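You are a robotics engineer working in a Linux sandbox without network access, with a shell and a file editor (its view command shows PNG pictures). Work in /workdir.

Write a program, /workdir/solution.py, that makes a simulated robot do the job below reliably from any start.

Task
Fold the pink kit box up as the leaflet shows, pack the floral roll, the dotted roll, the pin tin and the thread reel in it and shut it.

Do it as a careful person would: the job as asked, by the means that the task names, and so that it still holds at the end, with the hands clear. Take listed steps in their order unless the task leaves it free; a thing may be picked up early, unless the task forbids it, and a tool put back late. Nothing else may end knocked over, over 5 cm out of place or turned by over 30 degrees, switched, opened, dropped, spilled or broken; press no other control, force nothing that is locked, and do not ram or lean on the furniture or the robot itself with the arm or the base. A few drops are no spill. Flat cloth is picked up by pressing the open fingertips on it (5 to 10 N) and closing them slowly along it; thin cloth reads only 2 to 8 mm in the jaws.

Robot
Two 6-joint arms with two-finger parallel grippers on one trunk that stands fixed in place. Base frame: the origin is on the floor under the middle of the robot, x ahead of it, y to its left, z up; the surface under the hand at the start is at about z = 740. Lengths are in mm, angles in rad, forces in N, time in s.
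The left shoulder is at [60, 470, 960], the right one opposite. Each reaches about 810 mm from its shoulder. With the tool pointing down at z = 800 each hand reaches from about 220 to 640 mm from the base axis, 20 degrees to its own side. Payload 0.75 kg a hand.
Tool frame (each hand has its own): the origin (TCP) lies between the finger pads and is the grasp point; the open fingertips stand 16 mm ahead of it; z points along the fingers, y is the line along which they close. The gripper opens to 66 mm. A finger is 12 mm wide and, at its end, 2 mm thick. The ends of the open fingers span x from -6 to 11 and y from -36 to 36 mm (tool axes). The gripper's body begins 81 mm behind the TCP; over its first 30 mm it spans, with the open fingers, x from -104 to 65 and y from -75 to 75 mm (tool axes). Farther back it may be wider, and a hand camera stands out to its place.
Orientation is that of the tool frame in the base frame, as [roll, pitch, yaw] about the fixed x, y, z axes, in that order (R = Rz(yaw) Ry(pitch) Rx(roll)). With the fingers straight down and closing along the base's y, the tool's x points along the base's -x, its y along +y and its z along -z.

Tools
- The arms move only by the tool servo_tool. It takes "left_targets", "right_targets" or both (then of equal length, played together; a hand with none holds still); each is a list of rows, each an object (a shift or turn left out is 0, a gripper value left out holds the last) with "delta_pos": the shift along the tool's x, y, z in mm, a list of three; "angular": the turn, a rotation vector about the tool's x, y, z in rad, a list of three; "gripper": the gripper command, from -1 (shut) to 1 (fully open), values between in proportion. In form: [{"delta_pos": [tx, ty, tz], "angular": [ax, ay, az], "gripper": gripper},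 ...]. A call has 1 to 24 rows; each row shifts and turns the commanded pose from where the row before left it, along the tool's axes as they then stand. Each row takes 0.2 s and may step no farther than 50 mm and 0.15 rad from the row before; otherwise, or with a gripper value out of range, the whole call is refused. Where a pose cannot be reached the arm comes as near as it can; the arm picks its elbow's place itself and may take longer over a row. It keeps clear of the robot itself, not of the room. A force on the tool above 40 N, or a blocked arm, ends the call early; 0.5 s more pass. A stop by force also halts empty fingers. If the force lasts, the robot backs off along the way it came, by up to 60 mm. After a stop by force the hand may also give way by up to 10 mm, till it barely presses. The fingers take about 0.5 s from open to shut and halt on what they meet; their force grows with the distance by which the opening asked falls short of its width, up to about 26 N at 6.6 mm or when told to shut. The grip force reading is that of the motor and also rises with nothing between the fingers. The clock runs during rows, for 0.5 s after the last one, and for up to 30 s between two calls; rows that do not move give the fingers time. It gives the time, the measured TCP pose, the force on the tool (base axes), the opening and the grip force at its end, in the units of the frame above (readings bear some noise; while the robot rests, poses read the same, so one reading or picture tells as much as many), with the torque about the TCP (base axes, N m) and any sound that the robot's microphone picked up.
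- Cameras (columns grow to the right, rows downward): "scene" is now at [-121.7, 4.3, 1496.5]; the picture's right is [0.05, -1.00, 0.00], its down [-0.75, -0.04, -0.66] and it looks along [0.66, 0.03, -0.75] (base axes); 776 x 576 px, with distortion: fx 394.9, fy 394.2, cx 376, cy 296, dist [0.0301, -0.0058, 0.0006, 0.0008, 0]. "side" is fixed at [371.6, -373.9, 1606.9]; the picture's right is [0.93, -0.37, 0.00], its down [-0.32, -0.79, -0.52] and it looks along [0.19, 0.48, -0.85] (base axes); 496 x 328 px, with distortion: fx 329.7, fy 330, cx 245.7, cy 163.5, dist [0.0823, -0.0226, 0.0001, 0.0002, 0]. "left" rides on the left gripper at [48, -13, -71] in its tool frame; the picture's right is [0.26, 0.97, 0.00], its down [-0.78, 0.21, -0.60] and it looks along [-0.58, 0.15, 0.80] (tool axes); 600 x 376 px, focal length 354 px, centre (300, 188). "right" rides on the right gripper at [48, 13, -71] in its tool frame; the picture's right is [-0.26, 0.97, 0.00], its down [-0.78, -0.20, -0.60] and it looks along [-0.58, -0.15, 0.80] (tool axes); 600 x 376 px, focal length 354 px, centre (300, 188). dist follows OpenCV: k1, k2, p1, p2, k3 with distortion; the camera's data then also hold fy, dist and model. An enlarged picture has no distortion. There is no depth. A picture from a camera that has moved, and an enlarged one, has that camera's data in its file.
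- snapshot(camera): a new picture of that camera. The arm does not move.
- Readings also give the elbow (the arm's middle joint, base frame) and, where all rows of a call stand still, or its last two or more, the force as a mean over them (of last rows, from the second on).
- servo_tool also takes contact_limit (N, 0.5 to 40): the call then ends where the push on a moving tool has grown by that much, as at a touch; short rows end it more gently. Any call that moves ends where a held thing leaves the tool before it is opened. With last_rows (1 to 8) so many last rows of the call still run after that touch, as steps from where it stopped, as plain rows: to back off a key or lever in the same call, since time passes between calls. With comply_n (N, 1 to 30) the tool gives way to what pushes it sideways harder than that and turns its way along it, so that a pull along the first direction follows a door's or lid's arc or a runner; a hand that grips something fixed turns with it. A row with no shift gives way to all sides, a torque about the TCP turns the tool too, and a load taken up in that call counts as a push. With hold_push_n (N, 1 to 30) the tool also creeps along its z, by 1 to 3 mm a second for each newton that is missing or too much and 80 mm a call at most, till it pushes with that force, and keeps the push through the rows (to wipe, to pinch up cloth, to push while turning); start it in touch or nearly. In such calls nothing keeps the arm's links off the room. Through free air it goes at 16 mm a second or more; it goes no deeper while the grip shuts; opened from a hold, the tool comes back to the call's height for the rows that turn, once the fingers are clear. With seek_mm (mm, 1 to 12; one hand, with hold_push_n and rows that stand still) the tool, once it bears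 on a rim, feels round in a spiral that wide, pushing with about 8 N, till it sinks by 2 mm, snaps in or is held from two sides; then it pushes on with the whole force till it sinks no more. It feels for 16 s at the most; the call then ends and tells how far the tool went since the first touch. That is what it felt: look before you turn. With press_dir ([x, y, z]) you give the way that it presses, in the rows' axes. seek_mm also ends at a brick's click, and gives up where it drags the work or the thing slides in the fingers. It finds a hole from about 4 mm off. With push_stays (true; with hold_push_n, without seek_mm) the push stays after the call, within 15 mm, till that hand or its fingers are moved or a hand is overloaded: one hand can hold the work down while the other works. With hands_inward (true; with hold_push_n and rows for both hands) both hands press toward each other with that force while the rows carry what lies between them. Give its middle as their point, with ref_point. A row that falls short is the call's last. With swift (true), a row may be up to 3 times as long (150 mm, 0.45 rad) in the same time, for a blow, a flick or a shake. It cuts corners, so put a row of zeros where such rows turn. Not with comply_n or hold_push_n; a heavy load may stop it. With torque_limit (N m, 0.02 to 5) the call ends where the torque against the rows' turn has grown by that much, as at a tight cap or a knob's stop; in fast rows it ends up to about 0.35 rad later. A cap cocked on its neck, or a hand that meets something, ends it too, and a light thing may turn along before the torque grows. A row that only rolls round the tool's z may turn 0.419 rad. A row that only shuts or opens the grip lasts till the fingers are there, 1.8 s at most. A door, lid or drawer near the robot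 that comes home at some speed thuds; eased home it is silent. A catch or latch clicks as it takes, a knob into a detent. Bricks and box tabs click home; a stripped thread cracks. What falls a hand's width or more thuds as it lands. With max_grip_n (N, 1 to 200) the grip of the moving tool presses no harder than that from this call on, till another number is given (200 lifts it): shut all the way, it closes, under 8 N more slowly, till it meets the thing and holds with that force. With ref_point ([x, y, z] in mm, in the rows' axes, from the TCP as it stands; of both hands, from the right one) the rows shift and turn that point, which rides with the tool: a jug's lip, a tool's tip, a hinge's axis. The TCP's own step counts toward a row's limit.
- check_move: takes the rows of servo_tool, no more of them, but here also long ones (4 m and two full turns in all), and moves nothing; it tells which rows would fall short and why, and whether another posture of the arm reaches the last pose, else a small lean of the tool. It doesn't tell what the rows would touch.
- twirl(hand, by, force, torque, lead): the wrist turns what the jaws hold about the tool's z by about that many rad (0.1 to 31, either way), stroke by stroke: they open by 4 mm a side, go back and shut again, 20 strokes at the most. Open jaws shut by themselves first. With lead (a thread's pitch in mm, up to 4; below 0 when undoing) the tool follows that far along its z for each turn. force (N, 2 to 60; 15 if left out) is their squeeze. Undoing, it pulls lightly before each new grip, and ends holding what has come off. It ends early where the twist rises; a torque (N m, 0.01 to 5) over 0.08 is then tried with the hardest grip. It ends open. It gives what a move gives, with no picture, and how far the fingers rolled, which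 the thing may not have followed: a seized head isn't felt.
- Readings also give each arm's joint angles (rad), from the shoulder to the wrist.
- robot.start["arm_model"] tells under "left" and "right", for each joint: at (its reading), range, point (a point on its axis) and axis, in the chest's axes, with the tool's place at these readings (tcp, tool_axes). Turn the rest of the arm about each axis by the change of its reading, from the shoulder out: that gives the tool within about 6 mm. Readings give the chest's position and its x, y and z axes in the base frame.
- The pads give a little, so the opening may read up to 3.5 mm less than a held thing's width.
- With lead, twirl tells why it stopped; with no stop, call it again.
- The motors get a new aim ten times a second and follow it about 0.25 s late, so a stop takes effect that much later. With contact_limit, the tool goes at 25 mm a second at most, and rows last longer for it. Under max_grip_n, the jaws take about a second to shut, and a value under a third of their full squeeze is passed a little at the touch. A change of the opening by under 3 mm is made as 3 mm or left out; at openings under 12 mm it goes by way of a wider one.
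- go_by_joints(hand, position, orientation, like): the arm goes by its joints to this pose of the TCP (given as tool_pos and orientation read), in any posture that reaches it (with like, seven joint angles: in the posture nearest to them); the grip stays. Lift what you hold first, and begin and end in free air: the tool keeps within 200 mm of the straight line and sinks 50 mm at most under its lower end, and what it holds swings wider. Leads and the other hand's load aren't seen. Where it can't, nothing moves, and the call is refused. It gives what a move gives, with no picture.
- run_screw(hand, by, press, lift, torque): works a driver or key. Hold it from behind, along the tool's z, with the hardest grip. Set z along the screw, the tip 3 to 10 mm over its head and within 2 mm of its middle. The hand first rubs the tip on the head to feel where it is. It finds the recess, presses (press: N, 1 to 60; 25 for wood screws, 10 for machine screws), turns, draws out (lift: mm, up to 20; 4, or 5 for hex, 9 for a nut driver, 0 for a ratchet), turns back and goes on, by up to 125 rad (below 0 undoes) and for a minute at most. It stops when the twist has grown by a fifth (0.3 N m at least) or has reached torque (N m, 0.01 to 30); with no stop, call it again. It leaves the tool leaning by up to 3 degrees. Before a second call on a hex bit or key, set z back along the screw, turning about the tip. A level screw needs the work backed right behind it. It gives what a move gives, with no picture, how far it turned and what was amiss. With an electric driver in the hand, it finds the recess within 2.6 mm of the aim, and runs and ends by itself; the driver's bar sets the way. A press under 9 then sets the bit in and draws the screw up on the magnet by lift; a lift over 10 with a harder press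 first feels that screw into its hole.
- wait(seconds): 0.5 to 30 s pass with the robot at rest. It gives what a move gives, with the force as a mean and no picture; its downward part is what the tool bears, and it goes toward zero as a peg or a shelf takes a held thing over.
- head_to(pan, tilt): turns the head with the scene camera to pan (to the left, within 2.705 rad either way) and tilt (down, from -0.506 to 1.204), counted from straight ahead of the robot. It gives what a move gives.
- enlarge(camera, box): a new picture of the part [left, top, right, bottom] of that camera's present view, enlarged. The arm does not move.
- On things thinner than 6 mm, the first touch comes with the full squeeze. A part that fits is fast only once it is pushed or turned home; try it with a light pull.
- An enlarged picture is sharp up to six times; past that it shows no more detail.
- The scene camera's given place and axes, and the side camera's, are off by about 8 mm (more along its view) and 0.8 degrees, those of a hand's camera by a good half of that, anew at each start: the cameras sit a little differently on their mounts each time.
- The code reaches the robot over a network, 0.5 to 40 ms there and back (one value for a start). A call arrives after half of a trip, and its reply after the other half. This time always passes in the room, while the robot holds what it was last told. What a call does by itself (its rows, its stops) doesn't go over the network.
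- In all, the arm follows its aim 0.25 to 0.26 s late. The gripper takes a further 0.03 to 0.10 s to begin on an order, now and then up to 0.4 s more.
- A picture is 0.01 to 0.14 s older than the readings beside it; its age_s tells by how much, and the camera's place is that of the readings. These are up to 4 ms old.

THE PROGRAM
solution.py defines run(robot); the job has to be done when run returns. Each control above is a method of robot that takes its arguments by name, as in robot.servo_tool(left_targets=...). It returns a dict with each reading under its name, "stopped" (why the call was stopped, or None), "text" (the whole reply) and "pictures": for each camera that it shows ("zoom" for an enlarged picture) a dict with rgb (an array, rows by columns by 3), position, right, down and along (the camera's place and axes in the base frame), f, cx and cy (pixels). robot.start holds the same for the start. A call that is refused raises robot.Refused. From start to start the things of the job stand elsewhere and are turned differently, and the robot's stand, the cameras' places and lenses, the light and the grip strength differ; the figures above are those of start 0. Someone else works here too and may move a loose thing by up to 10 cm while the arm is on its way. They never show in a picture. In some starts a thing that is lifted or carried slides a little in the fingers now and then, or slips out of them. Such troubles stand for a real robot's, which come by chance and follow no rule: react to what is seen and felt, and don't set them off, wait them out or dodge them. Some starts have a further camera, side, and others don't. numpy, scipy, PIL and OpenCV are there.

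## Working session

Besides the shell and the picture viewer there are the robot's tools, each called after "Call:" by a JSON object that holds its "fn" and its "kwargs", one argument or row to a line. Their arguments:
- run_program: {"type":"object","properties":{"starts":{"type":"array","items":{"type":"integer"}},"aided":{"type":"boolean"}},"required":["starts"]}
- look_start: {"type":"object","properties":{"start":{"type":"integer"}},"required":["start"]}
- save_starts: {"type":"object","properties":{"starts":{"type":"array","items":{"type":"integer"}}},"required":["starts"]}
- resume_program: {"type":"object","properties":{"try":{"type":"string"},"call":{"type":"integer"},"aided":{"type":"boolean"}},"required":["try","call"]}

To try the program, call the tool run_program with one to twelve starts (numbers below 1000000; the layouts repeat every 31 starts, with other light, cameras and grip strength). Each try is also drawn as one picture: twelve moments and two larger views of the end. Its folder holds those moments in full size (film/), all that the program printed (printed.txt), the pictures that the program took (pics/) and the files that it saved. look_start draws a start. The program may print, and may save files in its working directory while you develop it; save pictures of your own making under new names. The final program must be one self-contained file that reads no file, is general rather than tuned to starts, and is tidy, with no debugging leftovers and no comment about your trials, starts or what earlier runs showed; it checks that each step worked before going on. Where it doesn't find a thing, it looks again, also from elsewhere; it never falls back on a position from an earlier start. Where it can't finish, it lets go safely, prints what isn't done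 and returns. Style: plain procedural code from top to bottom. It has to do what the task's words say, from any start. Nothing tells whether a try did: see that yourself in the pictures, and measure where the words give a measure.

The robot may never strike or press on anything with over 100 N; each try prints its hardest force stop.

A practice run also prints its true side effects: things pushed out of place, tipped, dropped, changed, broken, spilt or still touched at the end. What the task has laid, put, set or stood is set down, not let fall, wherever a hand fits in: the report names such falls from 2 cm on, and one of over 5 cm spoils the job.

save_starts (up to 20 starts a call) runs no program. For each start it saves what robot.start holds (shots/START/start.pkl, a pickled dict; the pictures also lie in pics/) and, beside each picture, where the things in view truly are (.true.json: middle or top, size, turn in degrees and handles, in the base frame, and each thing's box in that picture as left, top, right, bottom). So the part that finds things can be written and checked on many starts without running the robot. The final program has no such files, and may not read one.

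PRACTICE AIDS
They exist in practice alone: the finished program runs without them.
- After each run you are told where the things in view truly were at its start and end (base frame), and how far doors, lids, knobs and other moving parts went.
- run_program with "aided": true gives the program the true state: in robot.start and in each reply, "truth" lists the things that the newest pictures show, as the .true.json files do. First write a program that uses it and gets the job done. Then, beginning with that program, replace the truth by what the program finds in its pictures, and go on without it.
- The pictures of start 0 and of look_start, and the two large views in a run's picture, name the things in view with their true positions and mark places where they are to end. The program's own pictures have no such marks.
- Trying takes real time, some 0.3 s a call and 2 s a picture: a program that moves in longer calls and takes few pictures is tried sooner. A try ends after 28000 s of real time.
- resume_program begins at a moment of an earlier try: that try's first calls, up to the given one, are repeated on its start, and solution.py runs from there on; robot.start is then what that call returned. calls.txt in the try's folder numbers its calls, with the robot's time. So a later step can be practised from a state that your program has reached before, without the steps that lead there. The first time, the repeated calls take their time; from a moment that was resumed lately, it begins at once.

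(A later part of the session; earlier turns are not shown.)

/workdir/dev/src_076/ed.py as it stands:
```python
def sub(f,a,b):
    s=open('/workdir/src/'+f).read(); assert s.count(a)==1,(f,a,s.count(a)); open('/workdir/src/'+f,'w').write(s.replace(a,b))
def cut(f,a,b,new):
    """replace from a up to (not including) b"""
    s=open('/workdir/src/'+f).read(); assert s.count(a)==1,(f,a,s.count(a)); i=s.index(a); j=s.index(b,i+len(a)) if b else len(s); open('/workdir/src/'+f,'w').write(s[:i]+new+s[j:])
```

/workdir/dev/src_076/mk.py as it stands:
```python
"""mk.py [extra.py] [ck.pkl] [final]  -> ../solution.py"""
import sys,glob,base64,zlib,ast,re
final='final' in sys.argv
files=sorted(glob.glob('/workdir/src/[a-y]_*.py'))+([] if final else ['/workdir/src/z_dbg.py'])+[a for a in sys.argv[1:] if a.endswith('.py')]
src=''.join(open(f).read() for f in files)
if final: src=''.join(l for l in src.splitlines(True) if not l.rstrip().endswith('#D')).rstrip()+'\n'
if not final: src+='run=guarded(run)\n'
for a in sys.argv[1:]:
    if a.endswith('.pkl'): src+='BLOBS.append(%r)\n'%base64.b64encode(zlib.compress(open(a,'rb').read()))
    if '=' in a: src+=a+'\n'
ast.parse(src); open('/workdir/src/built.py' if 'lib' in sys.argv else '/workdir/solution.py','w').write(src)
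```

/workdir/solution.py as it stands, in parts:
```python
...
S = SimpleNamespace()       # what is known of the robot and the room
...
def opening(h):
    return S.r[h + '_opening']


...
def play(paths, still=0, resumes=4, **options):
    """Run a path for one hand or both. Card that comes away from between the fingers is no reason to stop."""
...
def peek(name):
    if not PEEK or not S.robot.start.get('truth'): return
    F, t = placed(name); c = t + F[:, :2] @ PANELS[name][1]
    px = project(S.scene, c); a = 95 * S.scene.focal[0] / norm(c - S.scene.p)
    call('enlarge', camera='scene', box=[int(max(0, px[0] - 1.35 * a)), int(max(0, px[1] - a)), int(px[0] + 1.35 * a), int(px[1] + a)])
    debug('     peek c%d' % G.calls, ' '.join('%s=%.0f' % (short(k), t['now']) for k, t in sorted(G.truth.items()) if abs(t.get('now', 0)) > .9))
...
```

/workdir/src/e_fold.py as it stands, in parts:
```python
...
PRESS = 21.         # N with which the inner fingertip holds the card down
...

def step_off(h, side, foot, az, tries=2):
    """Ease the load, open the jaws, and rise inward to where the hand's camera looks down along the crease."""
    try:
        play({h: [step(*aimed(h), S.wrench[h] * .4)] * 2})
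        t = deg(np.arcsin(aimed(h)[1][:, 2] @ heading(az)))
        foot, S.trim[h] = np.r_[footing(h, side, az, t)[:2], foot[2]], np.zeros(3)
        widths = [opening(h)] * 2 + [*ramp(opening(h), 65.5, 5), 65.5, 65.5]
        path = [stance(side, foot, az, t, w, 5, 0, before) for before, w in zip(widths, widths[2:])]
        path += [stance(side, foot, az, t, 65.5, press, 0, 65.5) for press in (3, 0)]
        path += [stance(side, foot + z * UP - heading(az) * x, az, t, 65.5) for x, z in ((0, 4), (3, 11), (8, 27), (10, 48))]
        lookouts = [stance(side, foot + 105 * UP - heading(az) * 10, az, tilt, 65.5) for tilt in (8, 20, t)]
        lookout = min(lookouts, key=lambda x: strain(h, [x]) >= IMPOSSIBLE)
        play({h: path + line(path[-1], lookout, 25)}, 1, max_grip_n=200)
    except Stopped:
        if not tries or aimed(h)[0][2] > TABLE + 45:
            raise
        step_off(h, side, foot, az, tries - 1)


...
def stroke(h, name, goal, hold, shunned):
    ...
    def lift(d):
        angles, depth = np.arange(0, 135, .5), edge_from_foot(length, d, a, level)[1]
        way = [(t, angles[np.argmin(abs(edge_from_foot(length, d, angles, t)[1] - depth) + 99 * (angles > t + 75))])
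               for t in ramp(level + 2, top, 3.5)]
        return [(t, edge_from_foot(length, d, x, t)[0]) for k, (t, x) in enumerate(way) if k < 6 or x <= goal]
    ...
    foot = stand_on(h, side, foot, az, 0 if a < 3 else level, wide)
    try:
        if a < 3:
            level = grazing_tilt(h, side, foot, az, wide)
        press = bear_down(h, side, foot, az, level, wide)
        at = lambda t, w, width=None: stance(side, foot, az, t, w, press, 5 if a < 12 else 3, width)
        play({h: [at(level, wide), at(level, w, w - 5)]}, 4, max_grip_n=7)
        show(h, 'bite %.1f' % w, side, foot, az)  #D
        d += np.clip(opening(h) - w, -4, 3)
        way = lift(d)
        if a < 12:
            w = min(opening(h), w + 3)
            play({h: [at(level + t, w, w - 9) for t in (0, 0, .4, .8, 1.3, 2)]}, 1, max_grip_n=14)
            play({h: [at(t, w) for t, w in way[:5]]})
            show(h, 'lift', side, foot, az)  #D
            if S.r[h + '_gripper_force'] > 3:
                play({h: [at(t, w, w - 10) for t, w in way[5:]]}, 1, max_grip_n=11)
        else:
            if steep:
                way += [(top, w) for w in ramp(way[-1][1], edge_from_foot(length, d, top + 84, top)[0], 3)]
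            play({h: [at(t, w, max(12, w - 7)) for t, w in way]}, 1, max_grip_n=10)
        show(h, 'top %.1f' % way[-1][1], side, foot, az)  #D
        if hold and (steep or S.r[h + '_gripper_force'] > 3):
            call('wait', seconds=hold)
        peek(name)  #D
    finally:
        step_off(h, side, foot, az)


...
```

```bash
cd /workdir/runs; sed -n '68,74p' 076_start68/log.txt | cut -c1-220; sed -n '117,121p' 076_start68/calls.txt | cut -c1-260; echo; sed -n '28,35p' 076_start41/log.txt | cut -c1-200; sed -n '50,55p' 076_start41/calls.txt | cut -c1-260; echo; sed -n '220,226p' 076_start41/log.txt | cut -c1-200;  sed -n '355,358p' 076_start41/calls.txt | cut -c1-260; echo; sed -n '208,214p' 076_start43/log.txt | cut -c1-200; sed -n '336,340p' 076_start43/calls.txt | cut -c1-260; cat ../src/z_dbg.py
```

```text
   shares [97. 97.]
  c115 t206 box 324 305 -66.9 (-4 +1 +0) Lside=22(20)
stroke left side from 22 goal 137 cost 1.3 at 0
  TEXT c119 stops so far: 1, the hardest at 45 N
  TEXT c119 stopped in row 4 (left hand): the force on the tool passed its limit at 45 N (the readings are from after the stop); the commanded pose is now the measured one
STOP stopped in row 4 (left hand): the force on the tool passed its limit at 45 N (the readings are from after the stop); the commanded pose is now the measured one
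  TEXT c120 stops so far: 1, the hardest at 45 N
117 210.1 s servo_tool
118 211.5 s servo_tool
119 212.9 s servo_tool
120 213.6 s go_by_joints
121 214.3 s go_by_joints

   grazing -2.3
   bears 18
   bite 58.6 | t-2.3 w57.5 g9 l2 z26 I(1.1 0.1) foot 1.2
   lift | t16.6 w55.6 g11 l10 z33 I(0.9 -0.3) foot 1.2
  TEXT c53 stops so far: 1, the hardest at 45 N
  TEXT c53 stopped in row 8 (left hand): the force on the tool passed its limit at 45 N (the readings are from after the stop); the commanded pose is now the measured one
STOP stopped in row 8 (left hand): the force on the tool passed its limit at 45 N (the readings are from after the stop); the commanded pose is now the measured one
  TEXT c54 stops so far: 1, the hardest at 45 N
50 93.2 s servo_tool
51 95.1 s servo_tool
52 96.6 s servo_tool
53 98.6 s servo_tool
54 99.4 s go_by_joints
55 100.1 s go_by_joints

  c349 t700 box 401 60 -0.4 (+4 -1 +1) Lwg=7(7)
stroke left lid wing from 7 goal 137 cost 1.4 at -1
   bears 19
   bite 51.4 | t-1.7 w48.6 g9 l2 z28 I(1.4 -0.1) foot 1.0
   lift | t17.1 w46.5 g13 l9 z32 I(1.4 -0.5) foot 1.0
  TEXT c357 stopped in row 7 (left hand): the force on the tool passed its limit at 50 N (the readings are from after the stop); the commanded pose is now the measured one
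STOP stopped in row 7 (left hand): the force on the tool passed its limit at 50 N (the readings are from after the stop); the commanded pose is now the measured one
355 710.0 s servo_tool
356 712.1 s servo_tool
357 713.9 s servo_tool
358 714.7 s go_by_joints

fold over left lid wing from 60 goal 167 cost 1.3 at 0
   bears 19
   over | t20.5 w15.1 g0 l-1 z37 I(3.7 -0.8) foot 0.8
     peek c338 Lbe=90 Lfe=90 Lwg=167 Lside=90 Rbe=93 Rside=92
  TEXT c339 stops so far: 1, the hardest at 45 N
  TEXT c339 stopped in row 5 (left hand): the force on the tool passed its limit at 45 N (the readings are from after the stop); the commanded pose is now the measured one
STOP stopped in row 5 (left hand): the force on the tool passed its limit at 45 N (the readings are from after the stop); the commanded pose is now the measured one
336 648.3 s servo_tool
337 658.8 s wait
338 658.8 s enlarge
339 661.1 s servo_tool
340 661.9 s go_by_joints
import pickle, time, sys
np.set_printoptions(precision=1, suppress=True, linewidth=180)
G = SimpleNamespace(calls=0, truth={}, looks=0, said={}, t0=time.time(), dry=False)
def debug(*a):
    with open('log.txt', 'a') as f: print(*a, file=f)
def listen(name, r):
    G.calls += 1
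    if r.get('truth') and r.get('pictures'):
        if name == 'enlarge': G.truth = {}
        G.truth.update({t['name'].replace('pink kit box ', ''): t for t in r['truth']})
    if r.get('heard'): debug('  HEARD', r['heard'])
    for l in r.get('text', '').splitlines():
        key = re.sub(r'[-0-9.]+', '', l)[:60]
        if not re.match(r'(left|right)(_| joints)|clock|chest|head|heard', l) and name in ('servo_tool', 'go_by_joints') and G.said.setdefault(key, 0) < 2:
            G.said[key] += 1; debug('  TEXT c%d' % G.calls, l[:230])
def audit(paths): pass
def short(k): return k.replace('left ', 'L').replace('right ', 'R').replace('front ear', 'fe').replace('back ear', 'be').replace('lid wing', 'wg').replace('inner wall', 'inner').replace('front wall', 'front').replace('back wall', 'back').replace('wall top', 'top').replace('lid flap', 'flap')
def compare(moved):
    T = G.truth; b = T.get('pink kit box')
    s = 'c%d t%.0f box %.0f %.0f %.1f' % (G.calls, S.r.get('clock', 0), *S.box[:2], deg(S.box[2]))
    if b: s += ' (%+.0f %+.0f %+.0f)' % (*(S.box[:2] - b['centre'][:2]), deg(wrap(S.box[2] - rad(b['yaw']))))
    for k in NAMES:
        t = T.get(k, {}).get('now'); bad = bool(t is not None and abs(t - S.ang[k]) > 3)
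        if k in moved or bad: s += ' %s=%.0f' % (short(k), S.ang[k]) + ('' if t is None else '(%.0f%s)' % (t, '!' * bad))
    debug('  ' + s)
def state(): return {k: v for k, v in vars(S).items() if k not in ('robot', 'r', 'scene')}
def slim(v):
    return SimpleNamespace(**{k: (x.astype('f2') if k in ('red', 'blue', 'light', 'flush', 'pink') else x) for k, x in vars(v).items()})
def record(views, moved, reaches):
    G.looks += 1
    if RECORD: pickle.dump(dict(S=state(), views=[slim(v) for v in views], moved=moved, reaches=reaches, truth=G.truth), open('look%03d_%d.pkl' % (G.looks, G.calls), 'wb'))
def keep(name, view): pickle.dump(dict(S=state(), view=slim(view), truth=G.truth), open('%s_%d.pkl' % (name, G.calls), 'wb'))
def checkpoint(name):
    d = state(); d['scene'] = SimpleNamespace(**{k: x for k, x in vars(S.scene).items() if np.size(x) < 1000}); d['calls'] = G.calls; d['clock'] = S.r.get('clock', 0)
    pickle.dump(d, open('ck_%s.pkl' % name, 'wb'))
    debug('== %s done: call %d, clock %.0f, real %.0f |' % (name, G.calls, S.r.get('clock', 0), time.time() - G.t0), ' '.join('%s=%.0f' % (short(k), a) for k, a in S.ang.items() if abs(a) > 1))
BLOBS = []
def restore(robot):
    import base64, zlib
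    ds = [pickle.loads(zlib.decompress(base64.b64decode(b))) for b in BLOBS]
    d = min(ds, key=lambda d: abs(d['clock'] - robot.start.get('clock', d['clock'])))
    G.calls = d.pop('calls'); d.setdefault('adrift', set()); vars(S).update(d); S.robot = robot; S.r = robot.start
    if 'left_tool_pos' not in S.r: call('wait', seconds=.5)
RECORD = 1
PEEK = 1
def true_thing(name, x):
    t = G.truth.get(name)
    return '(%+.0f %+.0f %+.0f z%.0f tilt %s)' % (*(x[:2] - t['centre'][:2]), (x[2] - t['yaw']) % 180 - 90, t['centre'][2], t['tilt']) if t else ''
def boxed(p): return (p - spot(0, 0)) @ rz(S.box[2])
def show(h, tag, side, foot, az):
    p, R = pose(h); out = heading(az); t = deg(np.arcsin(R[:, 2] @ out)); I = footing(h, side, az, t) - foot; f = -np.array(S.r[h + '_force'])
    debug('   %s | t%.1f w%.1f g%.0f l%.0f z%.0f I(%.1f %.1f) foot %.1f' % (tag, t, opening(h), S.r[h + '_gripper_force'], -f @ out, -f[2], I @ out, I[2], foot[2] - 743))
def peek(name):
    if not PEEK or not S.robot.start.get('truth'): return
    F, t = placed(name); c = t + F[:, :2] @ PANELS[name][1]
    px = project(S.scene, c); a = 95 * S.scene.focal[0] / norm(c - S.scene.p)
    call('enlarge', camera='scene', box=[int(max(0, px[0] - 1.35 * a)), int(max(0, px[1] - a)), int(px[0] + 1.35 * a), int(px[1] + a)])
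    debug('     peek c%d' % G.calls, ' '.join('%s=%.0f' % (short(k), t['now']) for k, t in sorted(G.truth.items()) if abs(t.get('now', 0)) > .9))
def note(h, tag):
    p, R = pose(h); debug('   %s w%.1f g%.0f F' % (tag, opening(h), S.r[h + '_gripper_force']), np.array(S.r[h + '_force']), 'off', p - aimed(h)[0], 'tip', boxed(p + R @ TIP))
    peek('wall top' if S.ang['lid flap'] < 20 else 'lid flap')
def guarded(f):
    def g(robot):
        import traceback
        try: f(robot)
        except Exception: debug(traceback.format_exc()[-900:]); print('CRASH')
    return g
```

```bash
cd /workdir/src; cat > /tmp/e.py <<'EOF'
from ed import *
sub('e_fold.py', """def step_off(h""", """def relieved(h, press):
    \"\"\"The force to ask for from here on: less, where the arm reads more than it should.\"\"\"
    return press - np.clip(S.r[h + '_force'][2] - PRESS - 7, 0, 8)


def step_off(h""")
sub('e_fold.py', """        d += np.clip(opening(h) - w, -4, 3)
        way = lift(d)
""", """        d += np.clip(opening(h) - w, -4, 3)
        way, press = lift(d), relieved(h, press)
""")
sub('e_fold.py', """            if S.r[h + '_gripper_force'] > 3:
                play({h: [at(t, w, w - 10)""", """            if S.r[h + '_gripper_force'] > 3:
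                press = relieved(h, press)
                play({h: [at(t, w, w - 10)""")
sub('e_fold.py', """        peek(name)  #D
        play({h: [at(t, w, w) for t, w in way[:np""", """        peek(name)  #D
        press = relieved(h, press) * .7
        play({h: [at(t, w, w) for t, w in way[:np""")
EOF
PYTHONPATH=. python3 /tmp/e.py; python3 mk.py lib; python3 dry.py 5 20 2>&1 | tail -12 | cut -c1-200; python3 mk.py; ls -la ../solution.py; df -h /workdir | tail -1
```

```text
===== 5 [313. 300.] -81.0
   !! right park strain 10.02 gap 99 lim 0.22 err 0 jump 0.44
   !! left fold_wings/raise_panel/fold_over strain 1.02 gap 424 lim 0.66 err 0 jump 0.72
   done calls 368 t 1007 cpu 17
===== 20 [461. 159.] 21.0
   !! left fold_wings/raise_panel/fold_over strain 1.02 gap 424 lim 0.66 err 0 jump 0.72
   done calls 358 t 974 cpu 8
-rw-r--r-- 1 agent agent 91383 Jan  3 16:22 ../solution.py
/dev/vda        252G   15G   67G  19% /
```

Call:
{"fn": "run_program", "kwargs": {
  "starts": [51,52,53,55,56,57,59,60,61,70,77,98],
  "aided": true
}}

```text
start 51: the program ran to its end; ended at 1051 s after 554 calls; force stops 0; side effects: none; picture: runs/077_start51/film.png
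truly, at the start (base frame, mm): pink kit box middle [461.0, 159.0, 741.0], turned 21.0 degrees; floral roll middle [464.0, -100.0, 754.0], turned 104.0 degrees; pink kit box inside top [460.0, 160.0, 743.0], turned 21.0 degrees; dotted roll middle [496.0, -190.0, 754.0], turned 113.0 degrees; pin tin middle [337.0, -172.0, 750.0], turned -108.0 degrees; thread reel middle [351.0, -105.0, 757.0], turned 171.0 degrees; pink kit box left side middle [345.0, 114.0, 741.0], turned to 0.0 degrees (shut 90.0, open 0.0); pink kit box left back ear middle [310.0, 206.0, 741.0], turned to 0.0 degrees (shut 90.0, open 0.0); pink kit box left front ear middle [382.0, 19.0, 741.0], turned to -0.0 degrees (shut 90.0, open 0.0); pink kit box back wall middle [425.0, 251.0, 741.0], turned to -0.0 degrees (shut 90.0, open 0.0); pink kit box left lid wing middle [284.0, 301.0, 741.0], turned to 0.0 degrees (shut 90.0, open 0.0); pink kit box front wall middle [497.0, 66.0, 741.0], turned to -0.0 degrees (shut 90.0, open 0.0); pink kit box wall top middle [506.0, 42.0, 741.0], turned to -0.0 degrees (shut 90.0, open 0.0); pink kit box lid middle [391.0, 339.0, 741.0], turned to 0.0 degrees (shut 90.0, open 0.0); pink kit box inner wall middle [515.0, 18.0, 741.0], turned to 0.0 degrees (shut 90.0, open 0.0); pink kit box right side middle [577.0, 204.0, 741.0], turned to 0.0 degrees (shut 90.0, open 0.0)
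truly, at the end (base frame, mm): pink kit box middle [397.0, 69.0, 742.0], turned 1.0 degrees; floral roll middle [450.0, 76.0, 757.0], turned -178.0 degrees; pink kit box inside top [397.0, 71.0, 743.0], turned 1.0 degrees; dotted roll middle [336.0, 68.0, 757.0], turned -177.0 degrees; pin tin middle [395.0, 52.0, 753.0], turned 1.0 degrees; thread reel middle [396.0, 116.0, 760.0], turned -159.0 degrees; pink kit box left back ear middle [319.0, 141.0, 764.0], turned to 89.4 degrees (shut 90.0, open 0.0); pink kit box back wall middle [395.0, 147.0, 764.0], turned to 87.3 degrees (shut 90.0, open 0.0); pink kit box left front ear middle [325.0, -6.0, 764.0], turned to 89.6 degrees (shut 90.0, open 0.0); pink kit box wall top middle [398.0, -5.0, 786.0], turned to 94.9 degrees (shut 90.0, open 0.0); pink kit box front wall middle [399.0, -8.0, 764.0], turned to 89.4 degrees (shut 90.0, open 0.0); pink kit box right back ear middle [470.0, 144.0, 763.0], turned to 89.4 degrees (shut 90.0, open 0.0); pink kit box inner wall middle [398.0, -1.0, 764.0], turned to 84.2 degrees (shut 90.0, open 0.0); pink kit box lid flap middle [398.0, 4.0, 765.0], turned to 85.7 degrees (shut 90.0, open 0.0); pink kit box lid middle [396.0, 76.0, 785.0], turned to 93.9 degrees (shut 90.0, open 0.0); pink kit box left lid wing middle [303.0, 71.0, 768.0], turned to 101.1 degrees (shut 90.0, open 0.0)
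truly, parts that move: pink kit box left side turns from 90 (shut) to 0 (open) degrees: 0 at the start, 0 to 141.2 on the way, 89.8 at the end; pink kit box left back ear turns from 90 (shut) to 0 (open) degrees: 0 at the start, -14.1 to 154 on the way, 89.4 at the end; pink kit box left front ear turns from 90 (shut) to 0 (open) degrees: -0 at the start, -14.1 to 148.8 on the way, 89.6 at the end; pink kit box back wall turns from 90 (shut) to 0 (open) degrees: -0 at the start, -0.8 to 90.6 on the way, 87.3 at the end; pink kit box left lid wing turns from 90 (shut) to 0 (open) degrees: 0 at the start, 0 to 170 on the way, 101.1 at the end; pink kit box front wall turns from 90 (shut) to 0 (open) degrees: -0 at the start, -0.1 to 92.3 on the way, 89.4 at the end; pink kit box wall top turns from 90 (shut) to 0 (open) degrees: -0 at the start, -0 to 95 on the way, 94.9 at the end; pink kit box lid turns from 90 (shut) to 0 (open) degrees: 0 at the start, -0.1 to 95.2 on the way, 93.9 at the end
The box is folded, packed and shut.

start 52: the program ran to its end; ended at 1011 s after 523 calls; force stops 0; side effects: none; picture: runs/077_start52/film.png
truly, at the start (base frame, mm): pink kit box middle [330.0, 329.0, 741.0], turned -93.0 degrees; floral roll middle [461.0, 78.0, 754.0], turned 151.0 degrees; pink kit box inside top [332.0, 329.0, 743.0], turned -93.0 degrees; dotted roll middle [428.0, -51.0, 754.0], turned -93.0 degrees; pin tin middle [298.0, 6.0, 750.0], turned -91.0 degrees; thread reel middle [276.0, 87.0, 757.0], turned -153.0 degrees; pink kit box left side middle [337.0, 453.0, 741.0], turned to 0.0 degrees (shut 90.0, open 0.0); pink kit box front wall middle [231.0, 334.0, 741.0], turned to -0.0 degrees (shut 90.0, open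 0.0); pink kit box left front ear middle [235.0, 458.0, 741.0], turned to -0.0 degrees (shut 90.0, open 0.0); pink kit box wall top middle [205.0, 336.0, 741.0], turned to -0.0 degrees (shut 90.0, open 0.0); pink kit box left back ear middle [435.0, 448.0, 741.0], turned to 0.0 degrees (shut 90.0, open 0.0); pink kit box back wall middle [430.0, 324.0, 741.0], turned to -0.0 degrees (shut 90.0, open 0.0); pink kit box right side middle [324.0, 205.0, 741.0], turned to 0.0 degrees (shut 90.0, open 0.0); pink kit box right front ear middle [223.0, 211.0, 741.0], turned to -0.0 degrees (shut 90.0, open 0.0); pink kit box right back ear middle [423.0, 201.0, 741.0], turned to 0.0 degrees (shut 90.0, open 0.0); pink kit box left lid wing middle [532.0, 434.0, 741.0], turned to 0.0 degrees (shut 90.0, open 0.0)
truly, at the end (base frame, mm): pink kit box middle [393.0, 60.0, 741.0], turned 2.0 degrees; floral roll middle [449.0, 70.0, 757.0], turned -179.0 degrees; pink kit box inside top [393.0, 61.0, 743.0], turned 2.0 degrees; dotted roll middle [333.0, 61.0, 757.0], turned 2.0 degrees; pin tin middle [394.0, 44.0, 753.0], turned 2.0 degrees; thread reel middle [392.0, 105.0, 760.0], turned -121.0 degrees; pink kit box left back ear middle [315.0, 131.0, 764.0], turned to 89.4 degrees (shut 90.0, open 0.0); pink kit box back wall middle [391.0, 137.0, 764.0], turned to 87.4 degrees (shut 90.0, open 0.0); pink kit box left front ear middle [322.0, -16.0, 764.0], turned to 89.6 degrees (shut 90.0, open 0.0); pink kit box wall top middle [395.0, -14.0, 786.0], turned to 94.9 degrees (shut 90.0, open 0.0); pink kit box front wall middle [395.0, -17.0, 764.0], turned to 89.4 degrees (shut 90.0, open 0.0); pink kit box inner wall middle [395.0, -10.0, 764.0], turned to 84.2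 degrees (shut 90.0, open 0.0); pink kit box right back ear middle [466.0, 135.0, 763.0], turned to 89.5 degrees (shut 90.0, open 0.0); pink kit box lid flap middle [395.0, -5.0, 762.0], turned to 84.4 degrees (shut 90.0, open 0.0); pink kit box right front ear middle [467.0, -11.0, 763.0], turned to 89.6 degrees (shut 90.0, open 0.0); pink kit box lid middle [393.0, 67.0, 783.0], turned to 95.2 degrees (shut 90.0, open 0.0)
truly, parts that move: pink kit box left side turns from 90 (shut) to 0 (open) degrees: 0 at the start, 0 to 137 on the way, 89.8 at the end; pink kit box front wall turns from 90 (shut) to 0 (open) degrees: -0 at the start, -0.1 to 90.6 on the way, 89.4 at the end; pink kit box left front ear turns from 90 (shut) to 0 (open) degrees: -0 at the start, -5.4 to 148.1 on the way, 89.6 at the end; pink kit box wall top turns from 90 (shut) to 0 (open) degrees: -0 at the start, -0 to 95 on the way, 94.9 at the end; pink kit box left back ear turns from 90 (shut) to 0 (open) degrees: 0 at the start, -5.3 to 149.7 on the way, 89.4 at the end; pink kit box back wall turns from 90 (shut) to 0 (open) degrees: -0 at the start, -0.6 to 90.6 on the way, 87.4 at the end; pink kit box right side turns from 90 (shut) to 0 (open) degrees: 0 at the start, 0 to 144 on the way, 91.5 at the end; pink kit box right front ear turns from 90 (shut) to 0 (open) degrees: -0 at the start, -22.2 to 147.1 on the way, 89.6 at the end
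The box is folded, packed and shut.

start 53: the program ran to its end; ended at 1170 s after 620 calls; force stops 0; side effects: none; picture: runs/077_start53/film.png
truly, at the start (base frame, mm): pink kit box middle [385.0, 256.0, 741.0], turned -42.0 degrees; floral roll middle [491.0, -41.0, 754.0], turned -83.0 degrees; pink kit box inside top [386.0, 257.0, 743.0], turned -42.0 degrees; dotted roll middle [450.0, -130.0, 754.0], turned -140.0 degrees; pin tin middle [322.0, -108.0, 750.0], turned -99.0 degrees; thread reel middle [324.0, -22.0, 757.0], turned 172.0 degrees; pink kit box front wall middle [318.0, 182.0, 741.0], turned to -0.0 degrees (shut 90.0, open 0.0); pink kit box wall top middle [300.0, 163.0, 741.0], turned to -0.0 degrees (shut 90.0, open 0.0); pink kit box left side middle [293.0, 339.0, 741.0], turned to 0.0 degrees (shut 90.0, open 0.0); pink kit box inner wall middle [283.0, 144.0, 741.0], turned to 0.0 degrees (shut 90.0, open 0.0); pink kit box left front ear middle [224.0, 264.0, 741.0], turned to -0.0 degrees (shut 90.0, open 0.0); pink kit box back wall middle [451.0, 329.0, 741.0], turned to -0.0 degrees (shut 90.0, open 0.0); pink kit box right side middle [477.0, 172.0, 741.0], turned to 0.0 degrees (shut 90.0, open 0.0); pink kit box right front ear middle [408.0, 97.0, 741.0], turned to -0.0 degrees (shut 90.0, open 0.0); pink kit box left back ear middle [359.0, 412.0, 741.0], turned to 0.0 degrees (shut 90.0, open 0.0); pink kit box right back ear middle [543.0, 245.0, 741.0], turned to 0.0 degrees (shut 90.0, open 0.0)
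truly, at the end (base frame, mm): pink kit box middle [394.0, 60.0, 741.0], turned 2.0 degrees; floral roll middle [449.0, 71.0, 757.0], turned 2.0 degrees; pink kit box inside top [394.0, 62.0, 743.0], turned 2.0 degrees; dotted roll middle [334.0, 66.0, 757.0], turned -178.0 degrees; pin tin middle [394.0, 43.0, 753.0], turned -178.0 degrees; thread reel middle [394.0, 104.0, 760.0], turned 168.0 degrees; pink kit box left back ear middle [316.0, 132.0, 764.0], turned to 89.4 degrees (shut 90.0, open 0.0); pink kit box back wall middle [392.0, 138.0, 764.0], turned to 87.4 degrees (shut 90.0, open 0.0); pink kit box wall top middle [396.0, -13.0, 786.0], turned to 94.9 degrees (shut 90.0, open 0.0); pink kit box left front ear middle [323.0, -15.0, 764.0], turned to 89.6 degrees (shut 90.0, open 0.0); pink kit box front wall middle [396.0, -17.0, 764.0], turned to 89.4 degrees (shut 90.0, open 0.0); pink kit box inner wall middle [396.0, -9.0, 764.0], turned to 84.2 degrees (shut 90.0, open 0.0); pink kit box lid flap middle [395.0, -5.0, 762.0], turned to 84.4 degrees (shut 90.0, open 0.0); pink kit box right back ear middle [467.0, 136.0, 763.0], turned to 89.6 degrees (shut 90.0, open 0.0); pink kit box right front ear middle [468.0, -11.0, 763.0], turned to 89.6 degrees (shut 90.0, open 0.0); pink kit box lid middle [394.0, 67.0, 783.0], turned to 95.2 degrees (shut 90.0, open 0.0)
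truly, parts that move: pink kit box front wall turns from 90 (shut) to 0 (open) degrees: -0 at the start, -0.1 to 91.3 on the way, 89.4 at the end; pink kit box wall top turns from 90 (shut) to 0 (open) degrees: -0 at the start, -0 to 94.9 on the way, 94.9 at the end; pink kit box left side turns from 90 (shut) to 0 (open) degrees: 0 at the start, 0 to 131.9 on the way, 89.8 at the end; pink kit box inner wall turns from 90 (shut) to 0 (open) degrees: 0 at the start, 0 to 111.4 on the way, 84.2 at the end; pink kit box left front ear turns from 90 (shut) to 0 (open) degrees: -0 at the start, -1.4 to 145.9 on the way, 89.6 at the end; pink kit box back wall turns from 90 (shut) to 0 (open) degrees: -0 at the start, -0.3 to 90.6 on the way, 87.4 at the end; pink kit box right side turns from 90 (shut) to 0 (open) degrees: 0 at the start, 0 to 140 on the way, 91.3 at the end; pink kit box right front ear turns from 90 (shut) to 0 (open) degrees: -0 at the start, -11.7 to 142.7 on the way, 89.6 at the end
The box is folded, packed and shut.

start 55: the program ran to its end; ended at 1056 s after 552 calls; force stops 0; side effects: none; picture: runs/077_start55/film.png
truly, at the start (base frame, mm): pink kit box middle [453.0, 213.0, 741.0], turned 21.0 degrees; floral roll middle [535.0, -123.0, 754.0], turned 173.0 degrees; pink kit box inside top [452.0, 214.0, 743.0], turned 21.0 degrees; dotted roll middle [524.0, -224.0, 754.0], turned -102.0 degrees; pin tin middle [334.0, -192.0, 750.0], turned -83.0 degrees; thread reel middle [376.0, -117.0, 757.0], turned -141.0 degrees; pink kit box left side middle [337.0, 168.0, 741.0], turned to 0.0 degrees (shut 90.0, open 0.0); pink kit box left front ear middle [373.0, 73.0, 741.0], turned to -0.0 degrees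 (shut 90.0, open 0.0); pink kit box left back ear middle [302.0, 261.0, 741.0], turned to 0.0 degrees (shut 90.0, open 0.0); pink kit box front wall middle [488.0, 120.0, 741.0], turned to -0.0 degrees (shut 90.0, open 0.0); pink kit box wall top middle [498.0, 96.0, 741.0], turned to -0.0 degrees (shut 90.0, open 0.0); pink kit box inner wall middle [507.0, 72.0, 741.0], turned to 0.0 degrees (shut 90.0, open 0.0); pink kit box back wall middle [418.0, 305.0, 741.0], turned to -0.0 degrees (shut 90.0, open 0.0); pink kit box left lid wing middle [276.0, 355.0, 741.0], turned to 0.0 degrees (shut 90.0, open 0.0); pink kit box right side middle [569.0, 257.0, 741.0], turned to 0.0 degrees (shut 90.0, open 0.0); pink kit box lid middle [384.0, 393.0, 741.0], turned to 0.0 degrees (shut 90.0, open 0.0)
truly, at the end (base frame, mm): pink kit box middle [405.0, 46.0, 741.0], turned 1.0 degrees; floral roll middle [462.0, 54.0, 757.0], turned -179.0 degrees; pink kit box inside top [405.0, 48.0, 743.0], turned 1.0 degrees; dotted roll middle [346.0, 45.0, 757.0], turned 1.0 degrees; pin tin middle [404.0, 28.0, 753.0], turned 0.0 degrees; thread reel middle [406.0, 86.0, 760.0], turned -110.0 degrees; pink kit box left front ear middle [333.0, -29.0, 764.0], turned to 89.6 degrees (shut 90.0, open 0.0); pink kit box wall top middle [406.0, -28.0, 786.0], turned to 94.6 degrees (shut 90.0, open 0.0); pink kit box left back ear middle [328.0, 118.0, 764.0], turned to 89.4 degrees (shut 90.0, open 0.0); pink kit box front wall middle [406.0, -31.0, 764.0], turned to 89.4 degrees (shut 90.0, open 0.0); pink kit box inner wall middle [406.0, -24.0, 764.0], turned to 84.5 degrees (shut 90.0, open 0.0); pink kit box back wall middle [404.0, 123.0, 764.0], turned to 87.4 degrees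 (shut 90.0, open 0.0); pink kit box lid flap middle [406.0, -19.0, 762.0], turned to 84.5 degrees (shut 90.0, open 0.0); pink kit box right front ear middle [478.0, -27.0, 764.0], turned to 89.6 degrees (shut 90.0, open 0.0); pink kit box right back ear middle [479.0, 120.0, 764.0], turned to 89.4 degrees (shut 90.0, open 0.0); pink kit box left side middle [303.0, 44.0, 764.0], turned to 89.8 degrees (shut 90.0, open 0.0)
truly, parts that move: pink kit box left side turns from 90 (shut) to 0 (open) degrees: 0 at the start, 0 to 128.9 on the way, 89.8 at the end; pink kit box left front ear turns from 90 (shut) to 0 (open) degrees: -0 at the start, -0 to 148.1 on the way, 89.6 at the end; pink kit box left back ear turns from 90 (shut) to 0 (open) degrees: 0 at the start, 0 to 150.9 on the way, 89.4 at the end; pink kit box front wall turns from 90 (shut) to 0 (open) degrees: -0 at the start, -0.1 to 91.4 on the way, 89.4 at the end; pink kit box wall top turns from 90 (shut) to 0 (open) degrees: -0 at the start, -0 to 94.7 on the way, 94.6 at the end; pink kit box inner wall turns from 90 (shut) to 0 (open) degrees: 0 at the start, 0 to 111.2 on the way, 84.5 at the end; pink kit box back wall turns from 90 (shut) to 0 (open) degrees: -0 at the start, -0.6 to 90.6 on the way, 87.4 at the end; pink kit box left lid wing turns from 90 (shut) to 0 (open) degrees: 0 at the start, 0 to 168.6 on the way, 100.5 at the end
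The box is folded, packed and shut.

start 56: the program ran to its end; ended at 1051 s after 546 calls; force stops 0; side effects: none; picture: runs/077_start56/film.png
truly, at the start (base frame, mm): pink kit box middle [401.0, 349.0, 741.0], turned 39.0 degrees; floral roll middle [451.0, 29.0, 754.0], turned 105.0 degrees; pink kit box inside top [400.0, 350.0, 743.0], turned 39.0 degrees; dotted roll middle [453.0, -93.0, 754.0], turned 30.0 degrees; pin tin middle [286.0, -88.0, 750.0], turned -112.0 degrees; thread reel middle [269.0, 32.0, 757.0], turned -156.0 degrees; pink kit box left side middle [304.0, 271.0, 741.0], turned to 0.0 degrees (shut 90.0, open 0.0); pink kit box front wall middle [463.0, 271.0, 741.0], turned to -0.0 degrees (shut 90.0, open 0.0); pink kit box left front ear middle [367.0, 192.0, 741.0], turned to -0.0 degrees (shut 90.0, open 0.0); pink kit box wall top middle [479.0, 251.0, 741.0], turned to -0.0 degrees (shut 90.0, open 0.0); pink kit box back wall middle [339.0, 426.0, 741.0], turned to -0.0 degrees (shut 90.0, open 0.0); pink kit box left back ear middle [242.0, 349.0, 741.0], turned to 0.0 degrees (shut 90.0, open 0.0); pink kit box inner wall middle [495.0, 231.0, 741.0], turned to 0.0 degrees (shut 90.0, open 0.0); pink kit box right side middle [498.0, 426.0, 741.0], turned to 0.0 degrees (shut 90.0, open 0.0); pink kit box right front ear middle [561.0, 346.0, 741.0], turned to -0.0 degrees (shut 90.0, open 0.0); pink kit box right back ear middle [436.0, 503.0, 741.0], turned to 0.0 degrees (shut 90.0, open 0.0)
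truly, at the end (base frame, mm): pink kit box middle [393.0, 61.0, 742.0], turned 3.0 degrees; floral roll middle [450.0, 68.0, 757.0], turned -177.0 degrees; pink kit box inside top [393.0, 62.0, 743.0], turned 3.0 degrees; dotted roll middle [335.0, 61.0, 757.0], turned 3.0 degrees; pin tin middle [393.0, 48.0, 753.0], turned 3.0 degrees; thread reel middle [391.0, 104.0, 760.0], turned -151.0 degrees; pink kit box left back ear middle [313.0, 130.0, 764.0], turned to 89.6 degrees (shut 90.0, open 0.0); pink kit box back wall middle [389.0, 138.0, 764.0], turned to 87.5 degrees (shut 90.0, open 0.0); pink kit box left front ear middle [323.0, -16.0, 764.0], turned to 89.6 degrees (shut 90.0, open 0.0); pink kit box wall top middle [396.0, -13.0, 786.0], turned to 94.9 degrees (shut 90.0, open 0.0); pink kit box front wall middle [396.0, -16.0, 764.0], turned to 89.4 degrees (shut 90.0, open 0.0); pink kit box inner wall middle [396.0, -9.0, 764.0], turned to 84.2 degrees (shut 90.0, open 0.0); pink kit box right back ear middle [465.0, 137.0, 763.0], turned to 89.7 degrees (shut 90.0, open 0.0); pink kit box lid flap middle [396.0, -5.0, 762.0], turned to 84.4 degrees (shut 90.0, open 0.0); pink kit box right front ear middle [468.0, -9.0, 763.0], turned to 89.6 degrees (shut 90.0, open 0.0); pink kit box lid middle [392.0, 68.0, 783.0], turned to 95.2 degrees (shut 90.0, open 0.0)
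truly, parts that move: pink kit box left side turns from 90 (shut) to 0 (open) degrees: 0 at the start, 0 to 140.1 on the way, 89.8 at the end; pink kit box front wall turns from 90 (shut) to 0 (open) degrees: -0 at the start, -0.2 to 90.6 on the way, 89.4 at the end; pink kit box left front ear turns from 90 (shut) to 0 (open) degrees: -0 at the start, -11.9 to 144.9 on the way, 89.6 at the end; pink kit box wall top turns from 90 (shut) to 0 (open) degrees: -0 at the start, -0 to 95 on the way, 94.9 at the end; pink kit box back wall turns from 90 (shut) to 0 (open) degrees: -0 at the start, -0.2 to 90.6 on the way, 87.5 at the end; pink kit box left back ear turns from 90 (shut) to 0 (open) degrees: 0 at the start, -11.9 to 157.5 on the way, 89.6 at the end; pink kit box inner wall turns from 90 (shut) to 0 (open) degrees: 0 at the start, 0 to 111.3 on the way, 84.2 at the end; pink kit box right side turns from 90 (shut) to 0 (open) degrees: 0 at the start, 0 to 138.9 on the way, 91 at the end
The box is folded, packed and shut.

start 57: the program ran to its end; ended at 1146 s after 596 calls; force stops 0; side effects: none; picture: runs/077_start57/film.png
truly, at the start (base frame, mm): pink kit box middle [449.0, 350.0, 741.0], turned -1.0 degrees; floral roll middle [552.0, 23.0, 754.0], turned -109.0 degrees; pink kit box inside top [449.0, 351.0, 743.0], turned -1.0 degrees; dotted roll middle [558.0, -90.0, 754.0], turned 7.0 degrees; pin tin middle [441.0, -81.0, 750.0], turned -121.0 degrees; thread reel middle [432.0, 37.0, 757.0], turned 174.0 degrees; pink kit box front wall middle [447.0, 250.0, 741.0], turned to -0.0 degrees (shut 90.0, open 0.0); pink kit box wall top middle [446.0, 225.0, 741.0], turned to -0.0 degrees (shut 90.0, open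 0.0); pink kit box left front ear middle [323.0, 251.0, 741.0], turned to -0.0 degrees (shut 90.0, open 0.0); pink kit box inner wall middle [446.0, 199.0, 741.0], turned to 0.0 degrees (shut 90.0, open 0.0); pink kit box left side middle [325.0, 352.0, 741.0], turned to 0.0 degrees (shut 90.0, open 0.0); pink kit box back wall middle [451.0, 449.0, 741.0], turned to -0.0 degrees (shut 90.0, open 0.0); pink kit box right front ear middle [571.0, 245.0, 741.0], turned to -0.0 degrees (shut 90.0, open 0.0); pink kit box right side middle [573.0, 347.0, 741.0], turned to 0.0 degrees (shut 90.0, open 0.0); pink kit box left back ear middle [327.0, 451.0, 741.0], turned to 0.0 degrees (shut 90.0, open 0.0); pink kit box right back ear middle [575.0, 446.0, 741.0], turned to 0.0 degrees (shut 90.0, open 0.0)
truly, at the end (base frame, mm): pink kit box middle [397.0, 57.0, 741.0], turned 1.0 degrees; floral roll middle [453.0, 56.0, 757.0], turned 1.0 degrees; pink kit box inside top [397.0, 59.0, 743.0], turned 1.0 degrees; dotted roll middle [338.0, 61.0, 757.0], turned 1.0 degrees; pin tin middle [396.0, 42.0, 753.0], turned 2.0 degrees; thread reel middle [395.0, 101.0, 760.0], turned 176.0 degrees; pink kit box left back ear middle [319.0, 129.0, 764.0], turned to 89.4 degrees (shut 90.0, open 0.0); pink kit box left front ear middle [326.0, -18.0, 764.0], turned to 89.6 degrees (shut 90.0, open 0.0); pink kit box wall top middle [399.0, -16.0, 786.0], turned to 94.6 degrees (shut 90.0, open 0.0); pink kit box back wall middle [395.0, 135.0, 764.0], turned to 87.3 degrees (shut 90.0, open 0.0); pink kit box front wall middle [399.0, -19.0, 764.0], turned to 89.4 degrees (shut 90.0, open 0.0); pink kit box inner wall middle [399.0, -12.0, 764.0], turned to 84.5 degrees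 (shut 90.0, open 0.0); pink kit box lid flap middle [399.0, -8.0, 764.0], turned to 85.1 degrees (shut 90.0, open 0.0); pink kit box right back ear middle [471.0, 133.0, 763.0], turned to 89.4 degrees (shut 90.0, open 0.0); pink kit box right front ear middle [471.0, -14.0, 763.0], turned to 89.6 degrees (shut 90.0, open 0.0); pink kit box lid middle [397.0, 64.0, 784.0], turned to 94.4 degrees (shut 90.0, open 0.0)
truly, parts that move: pink kit box front wall turns from 90 (shut) to 0 (open) degrees: -0 at the start, -0.1 to 90.9 on the way, 89.4 at the end; pink kit box wall top turns from 90 (shut) to 0 (open) degrees: -0 at the start, -0 to 94.9 on the way, 94.6 at the end; pink kit box left front ear turns from 90 (shut) to 0 (open) degrees: -0 at the start, -9.3 to 146.9 on the way, 89.6 at the end; pink kit box inner wall turns from 90 (shut) to 0 (open) degrees: 0 at the start, 0 to 111.1 on the way, 84.5 at the end; pink kit box left side turns from 90 (shut) to 0 (open) degrees: 0 at the start, 0 to 138.9 on the way, 89.8 at the end; pink kit box back wall turns from 90 (shut) to 0 (open) degrees: -0 at the start, -0.4 to 90.6 on the way, 87.3 at the end; pink kit box right front ear turns from 90 (shut) to 0 (open) degrees: -0 at the start, -14.4 to 141.8 on the way, 89.6 at the end; pink kit box right side turns from 90 (shut) to 0 (open) degrees: 0 at the start, 0 to 141.3 on the way, 91.3 at the end
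The box is folded, packed and shut.

start 59: the program ran to its end; ended at 1135 s after 605 calls; force stops 0; side effects: none; picture: runs/077_start59/film.png
truly, at the start (base frame, mm): pink kit box middle [407.0, 340.0, 741.0], turned -93.0 degrees; floral roll middle [470.0, 33.0, 754.0], turned 46.0 degrees; pink kit box inside top [409.0, 340.0, 743.0], turned -93.0 degrees; dotted roll middle [471.0, -60.0, 754.0], turned 83.0 degrees; pin tin middle [362.0, -104.0, 750.0], turned -74.0 degrees; thread reel middle [320.0, -5.0, 757.0], turned -151.0 degrees; pink kit box front wall middle [308.0, 345.0, 741.0], turned to -0.0 degrees (shut 90.0, open 0.0); pink kit box left side middle [413.0, 464.0, 741.0], turned to 0.0 degrees (shut 90.0, open 0.0); pink kit box wall top middle [282.0, 346.0, 741.0], turned to -0.0 degrees (shut 90.0, open 0.0); pink kit box left front ear middle [311.0, 469.0, 741.0], turned to -0.0 degrees (shut 90.0, open 0.0); pink kit box inner wall middle [257.0, 347.0, 741.0], turned to 0.0 degrees (shut 90.0, open 0.0); pink kit box back wall middle [506.0, 335.0, 741.0], turned to -0.0 degrees (shut 90.0, open 0.0); pink kit box left back ear middle [512.0, 459.0, 741.0], turned to 0.0 degrees (shut 90.0, open 0.0); pink kit box right side middle [401.0, 216.0, 741.0], turned to 0.0 degrees (shut 90.0, open 0.0); pink kit box right front ear middle [299.0, 221.0, 741.0], turned to -0.0 degrees (shut 90.0, open 0.0); pink kit box right back ear middle [500.0, 212.0, 741.0], turned to 0.0 degrees (shut 90.0, open 0.0)
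truly, at the end (base frame, mm): pink kit box middle [387.0, 56.0, 741.0], turned 2.0 degrees; floral roll middle [446.0, 64.0, 757.0], turned 2.0 degrees; pink kit box inside top [386.0, 58.0, 743.0], turned 2.0 degrees; dotted roll middle [328.0, 57.0, 757.0], turned -176.0 degrees; pin tin middle [384.0, 40.0, 753.0], turned 4.0 degrees; thread reel middle [384.0, 102.0, 760.0], turned -121.0 degrees; pink kit box left front ear middle [317.0, -20.0, 764.0], turned to 89.6 degrees (shut 90.0, open 0.0); pink kit box left back ear middle [307.0, 126.0, 764.0], turned to 89.7 degrees (shut 90.0, open 0.0); pink kit box back wall middle [383.0, 134.0, 764.0], turned to 87.5 degrees (shut 90.0, open 0.0); pink kit box wall top middle [390.0, -17.0, 786.0], turned to 94.9 degrees (shut 90.0, open 0.0); pink kit box front wall middle [390.0, -21.0, 764.0], turned to 89.4 degrees (shut 90.0, open 0.0); pink kit box inner wall middle [390.0, -13.0, 764.0], turned to 84.2 degrees (shut 90.0, open 0.0); pink kit box lid flap middle [389.0, -9.0, 762.0], turned to 84.4 degrees (shut 90.0, open 0.0); pink kit box right back ear middle [459.0, 132.0, 763.0], turned to 90.4 degrees (shut 90.0, open 0.0); pink kit box right front ear middle [462.0, -14.0, 763.0], turned to 89.6 degrees (shut 90.0, open 0.0); pink kit box lid middle [386.0, 63.0, 783.0], turned to 95.2 degrees (shut 90.0, open 0.0)
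truly, parts that move: pink kit box front wall turns from 90 (shut) to 0 (open) degrees: -0 at the start, -0.1 to 90.8 on the way, 89.4 at the end; pink kit box left side turns from 90 (shut) to 0 (open) degrees: 0 at the start, 0 to 137.9 on the way, 89.8 at the end; pink kit box wall top turns from 90 (shut) to 0 (open) degrees: -0 at the start, -0 to 94.9 on the way, 94.9 at the end; pink kit box left front ear turns from 90 (shut) to 0 (open) degrees: -0 at the start, -7.3 to 150.4 on the way, 89.6 at the end; pink kit box inner wall turns from 90 (shut) to 0 (open) degrees: 0 at the start, 0 to 111.7 on the way, 84.2 at the end; pink kit box back wall turns from 90 (shut) to 0 (open) degrees: -0 at the start, -0.7 to 90.8 on the way, 87.5 at the end; pink kit box left back ear turns from 90 (shut) to 0 (open) degrees: 0 at the start, -7.3 to 157.2 on the way, 89.7 at the end; pink kit box right side turns from 90 (shut) to 0 (open) degrees: 0 at the start, 0 to 139.6 on the way, 91.5 at the end
The box is folded, packed and shut.

start 60: the program ran to its end; ended at 1039 s after 534 calls; force stops 0; side effects: none; picture: runs/077_start60/film.png
truly, at the start (base frame, mm): pink kit box middle [396.0, 364.0, 741.0], turned -167.0 degrees; floral roll middle [475.0, 19.0, 754.0], turned -80.0 degrees; pink kit box inside top [396.0, 363.0, 743.0], turned -167.0 degrees; dotted roll middle [462.0, -72.0, 754.0], turned -52.0 degrees; pin tin middle [312.0, -47.0, 750.0], turned -102.0 degrees; thread reel middle [291.0, 24.0, 757.0], turned -159.0 degrees; pink kit box right side middle [275.0, 337.0, 741.0], turned to 0.0 degrees (shut 90.0, open 0.0); pink kit box right front ear middle [252.0, 436.0, 741.0], turned to -0.0 degrees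 (shut 90.0, open 0.0); pink kit box front wall middle [373.0, 461.0, 741.0], turned to -0.0 degrees (shut 90.0, open 0.0); pink kit box right back ear middle [297.0, 241.0, 741.0], turned to 0.0 degrees (shut 90.0, open 0.0); pink kit box wall top middle [367.0, 486.0, 741.0], turned to -0.0 degrees (shut 90.0, open 0.0); pink kit box back wall middle [418.0, 268.0, 741.0], turned to -0.0 degrees (shut 90.0, open 0.0); pink kit box inner wall middle [362.0, 511.0, 741.0], turned to 0.0 degrees (shut 90.0, open 0.0); pink kit box lid flap middle [459.0, 89.0, 741.0], turned to 0.0 degrees (shut 90.0, open 0.0); pink kit box right lid wing middle [328.0, 148.0, 741.0], turned to 0.0 degrees (shut 90.0, open 0.0); pink kit box left side middle [517.0, 392.0, 741.0], turned to 0.0 degrees (shut 90.0, open 0.0)
truly, at the end (base frame, mm): pink kit box middle [385.0, 57.0, 741.0], turned 1.0 degrees; floral roll middle [443.0, 66.0, 757.0], turned 2.0 degrees; pink kit box inside top [385.0, 59.0, 743.0], turned 1.0 degrees; dotted roll middle [328.0, 57.0, 757.0], turned 1.0 degrees; pin tin middle [386.0, 42.0, 753.0], turned 0.0 degrees; thread reel middle [384.0, 104.0, 760.0], turned -158.0 degrees; pink kit box left front ear middle [314.0, -18.0, 764.0], turned to 89.6 degrees (shut 90.0, open 0.0); pink kit box wall top middle [387.0, -16.0, 786.0], turned to 94.9 degrees (shut 90.0, open 0.0); pink kit box left back ear middle [307.0, 129.0, 764.0], turned to 89.6 degrees (shut 90.0, open 0.0); pink kit box back wall middle [383.0, 135.0, 764.0], turned to 87.4 degrees (shut 90.0, open 0.0); pink kit box front wall middle [387.0, -19.0, 764.0], turned to 89.4 degrees (shut 90.0, open 0.0); pink kit box inner wall middle [387.0, -12.0, 764.0], turned to 84.2 degrees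 (shut 90.0, open 0.0); pink kit box lid flap middle [387.0, -8.0, 762.0], turned to 84.4 degrees (shut 90.0, open 0.0); pink kit box right back ear middle [459.0, 133.0, 763.0], turned to 89.5 degrees (shut 90.0, open 0.0); pink kit box right front ear middle [460.0, -14.0, 763.0], turned to 89.6 degrees (shut 90.0, open 0.0); pink kit box lid middle [385.0, 64.0, 783.0], turned to 95.2 degrees (shut 90.0, open 0.0)
truly, parts that move: pink kit box right side turns from 90 (shut) to 0 (open) degrees: 0 at the start, 0 to 139.3 on the way, 91.4 at the end; pink kit box right front ear turns from 90 (shut) to 0 (open) degrees: -0 at the start, -10.2 to 142.7 on the way, 89.6 at the end; pink kit box front wall turns from 90 (shut) to 0 (open) degrees: -0 at the start, -0.1 to 90.9 on the way, 89.4 at the end; pink kit box right back ear turns from 90 (shut) to 0 (open) degrees: 0 at the start, -10.2 to 147.7 on the way, 89.5 at the end; pink kit box wall top turns from 90 (shut) to 0 (open) degrees: -0 at the start, -0 to 94.9 on the way, 94.9 at the end; pink kit box back wall turns from 90 (shut) to 0 (open) degrees: -0 at the start, -0.7 to 90.6 on the way, 87.4 at the end; pink kit box inner wall turns from 90 (shut) to 0 (open) degrees: 0 at the start, 0 to 111.5 on the way, 84.2 at the end; pink kit box lid flap turns from 90 (shut) to 0 (open) degrees: 0 at the start, 0 to 115.8 on the way, 84.4 at the end
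The box is folded, packed and shut.

start 61: the program ran to its end; ended at 423 s after 256 calls; force stops 0; side effects: kit box right front ear is still touched; picture: runs/077_start61/film.png
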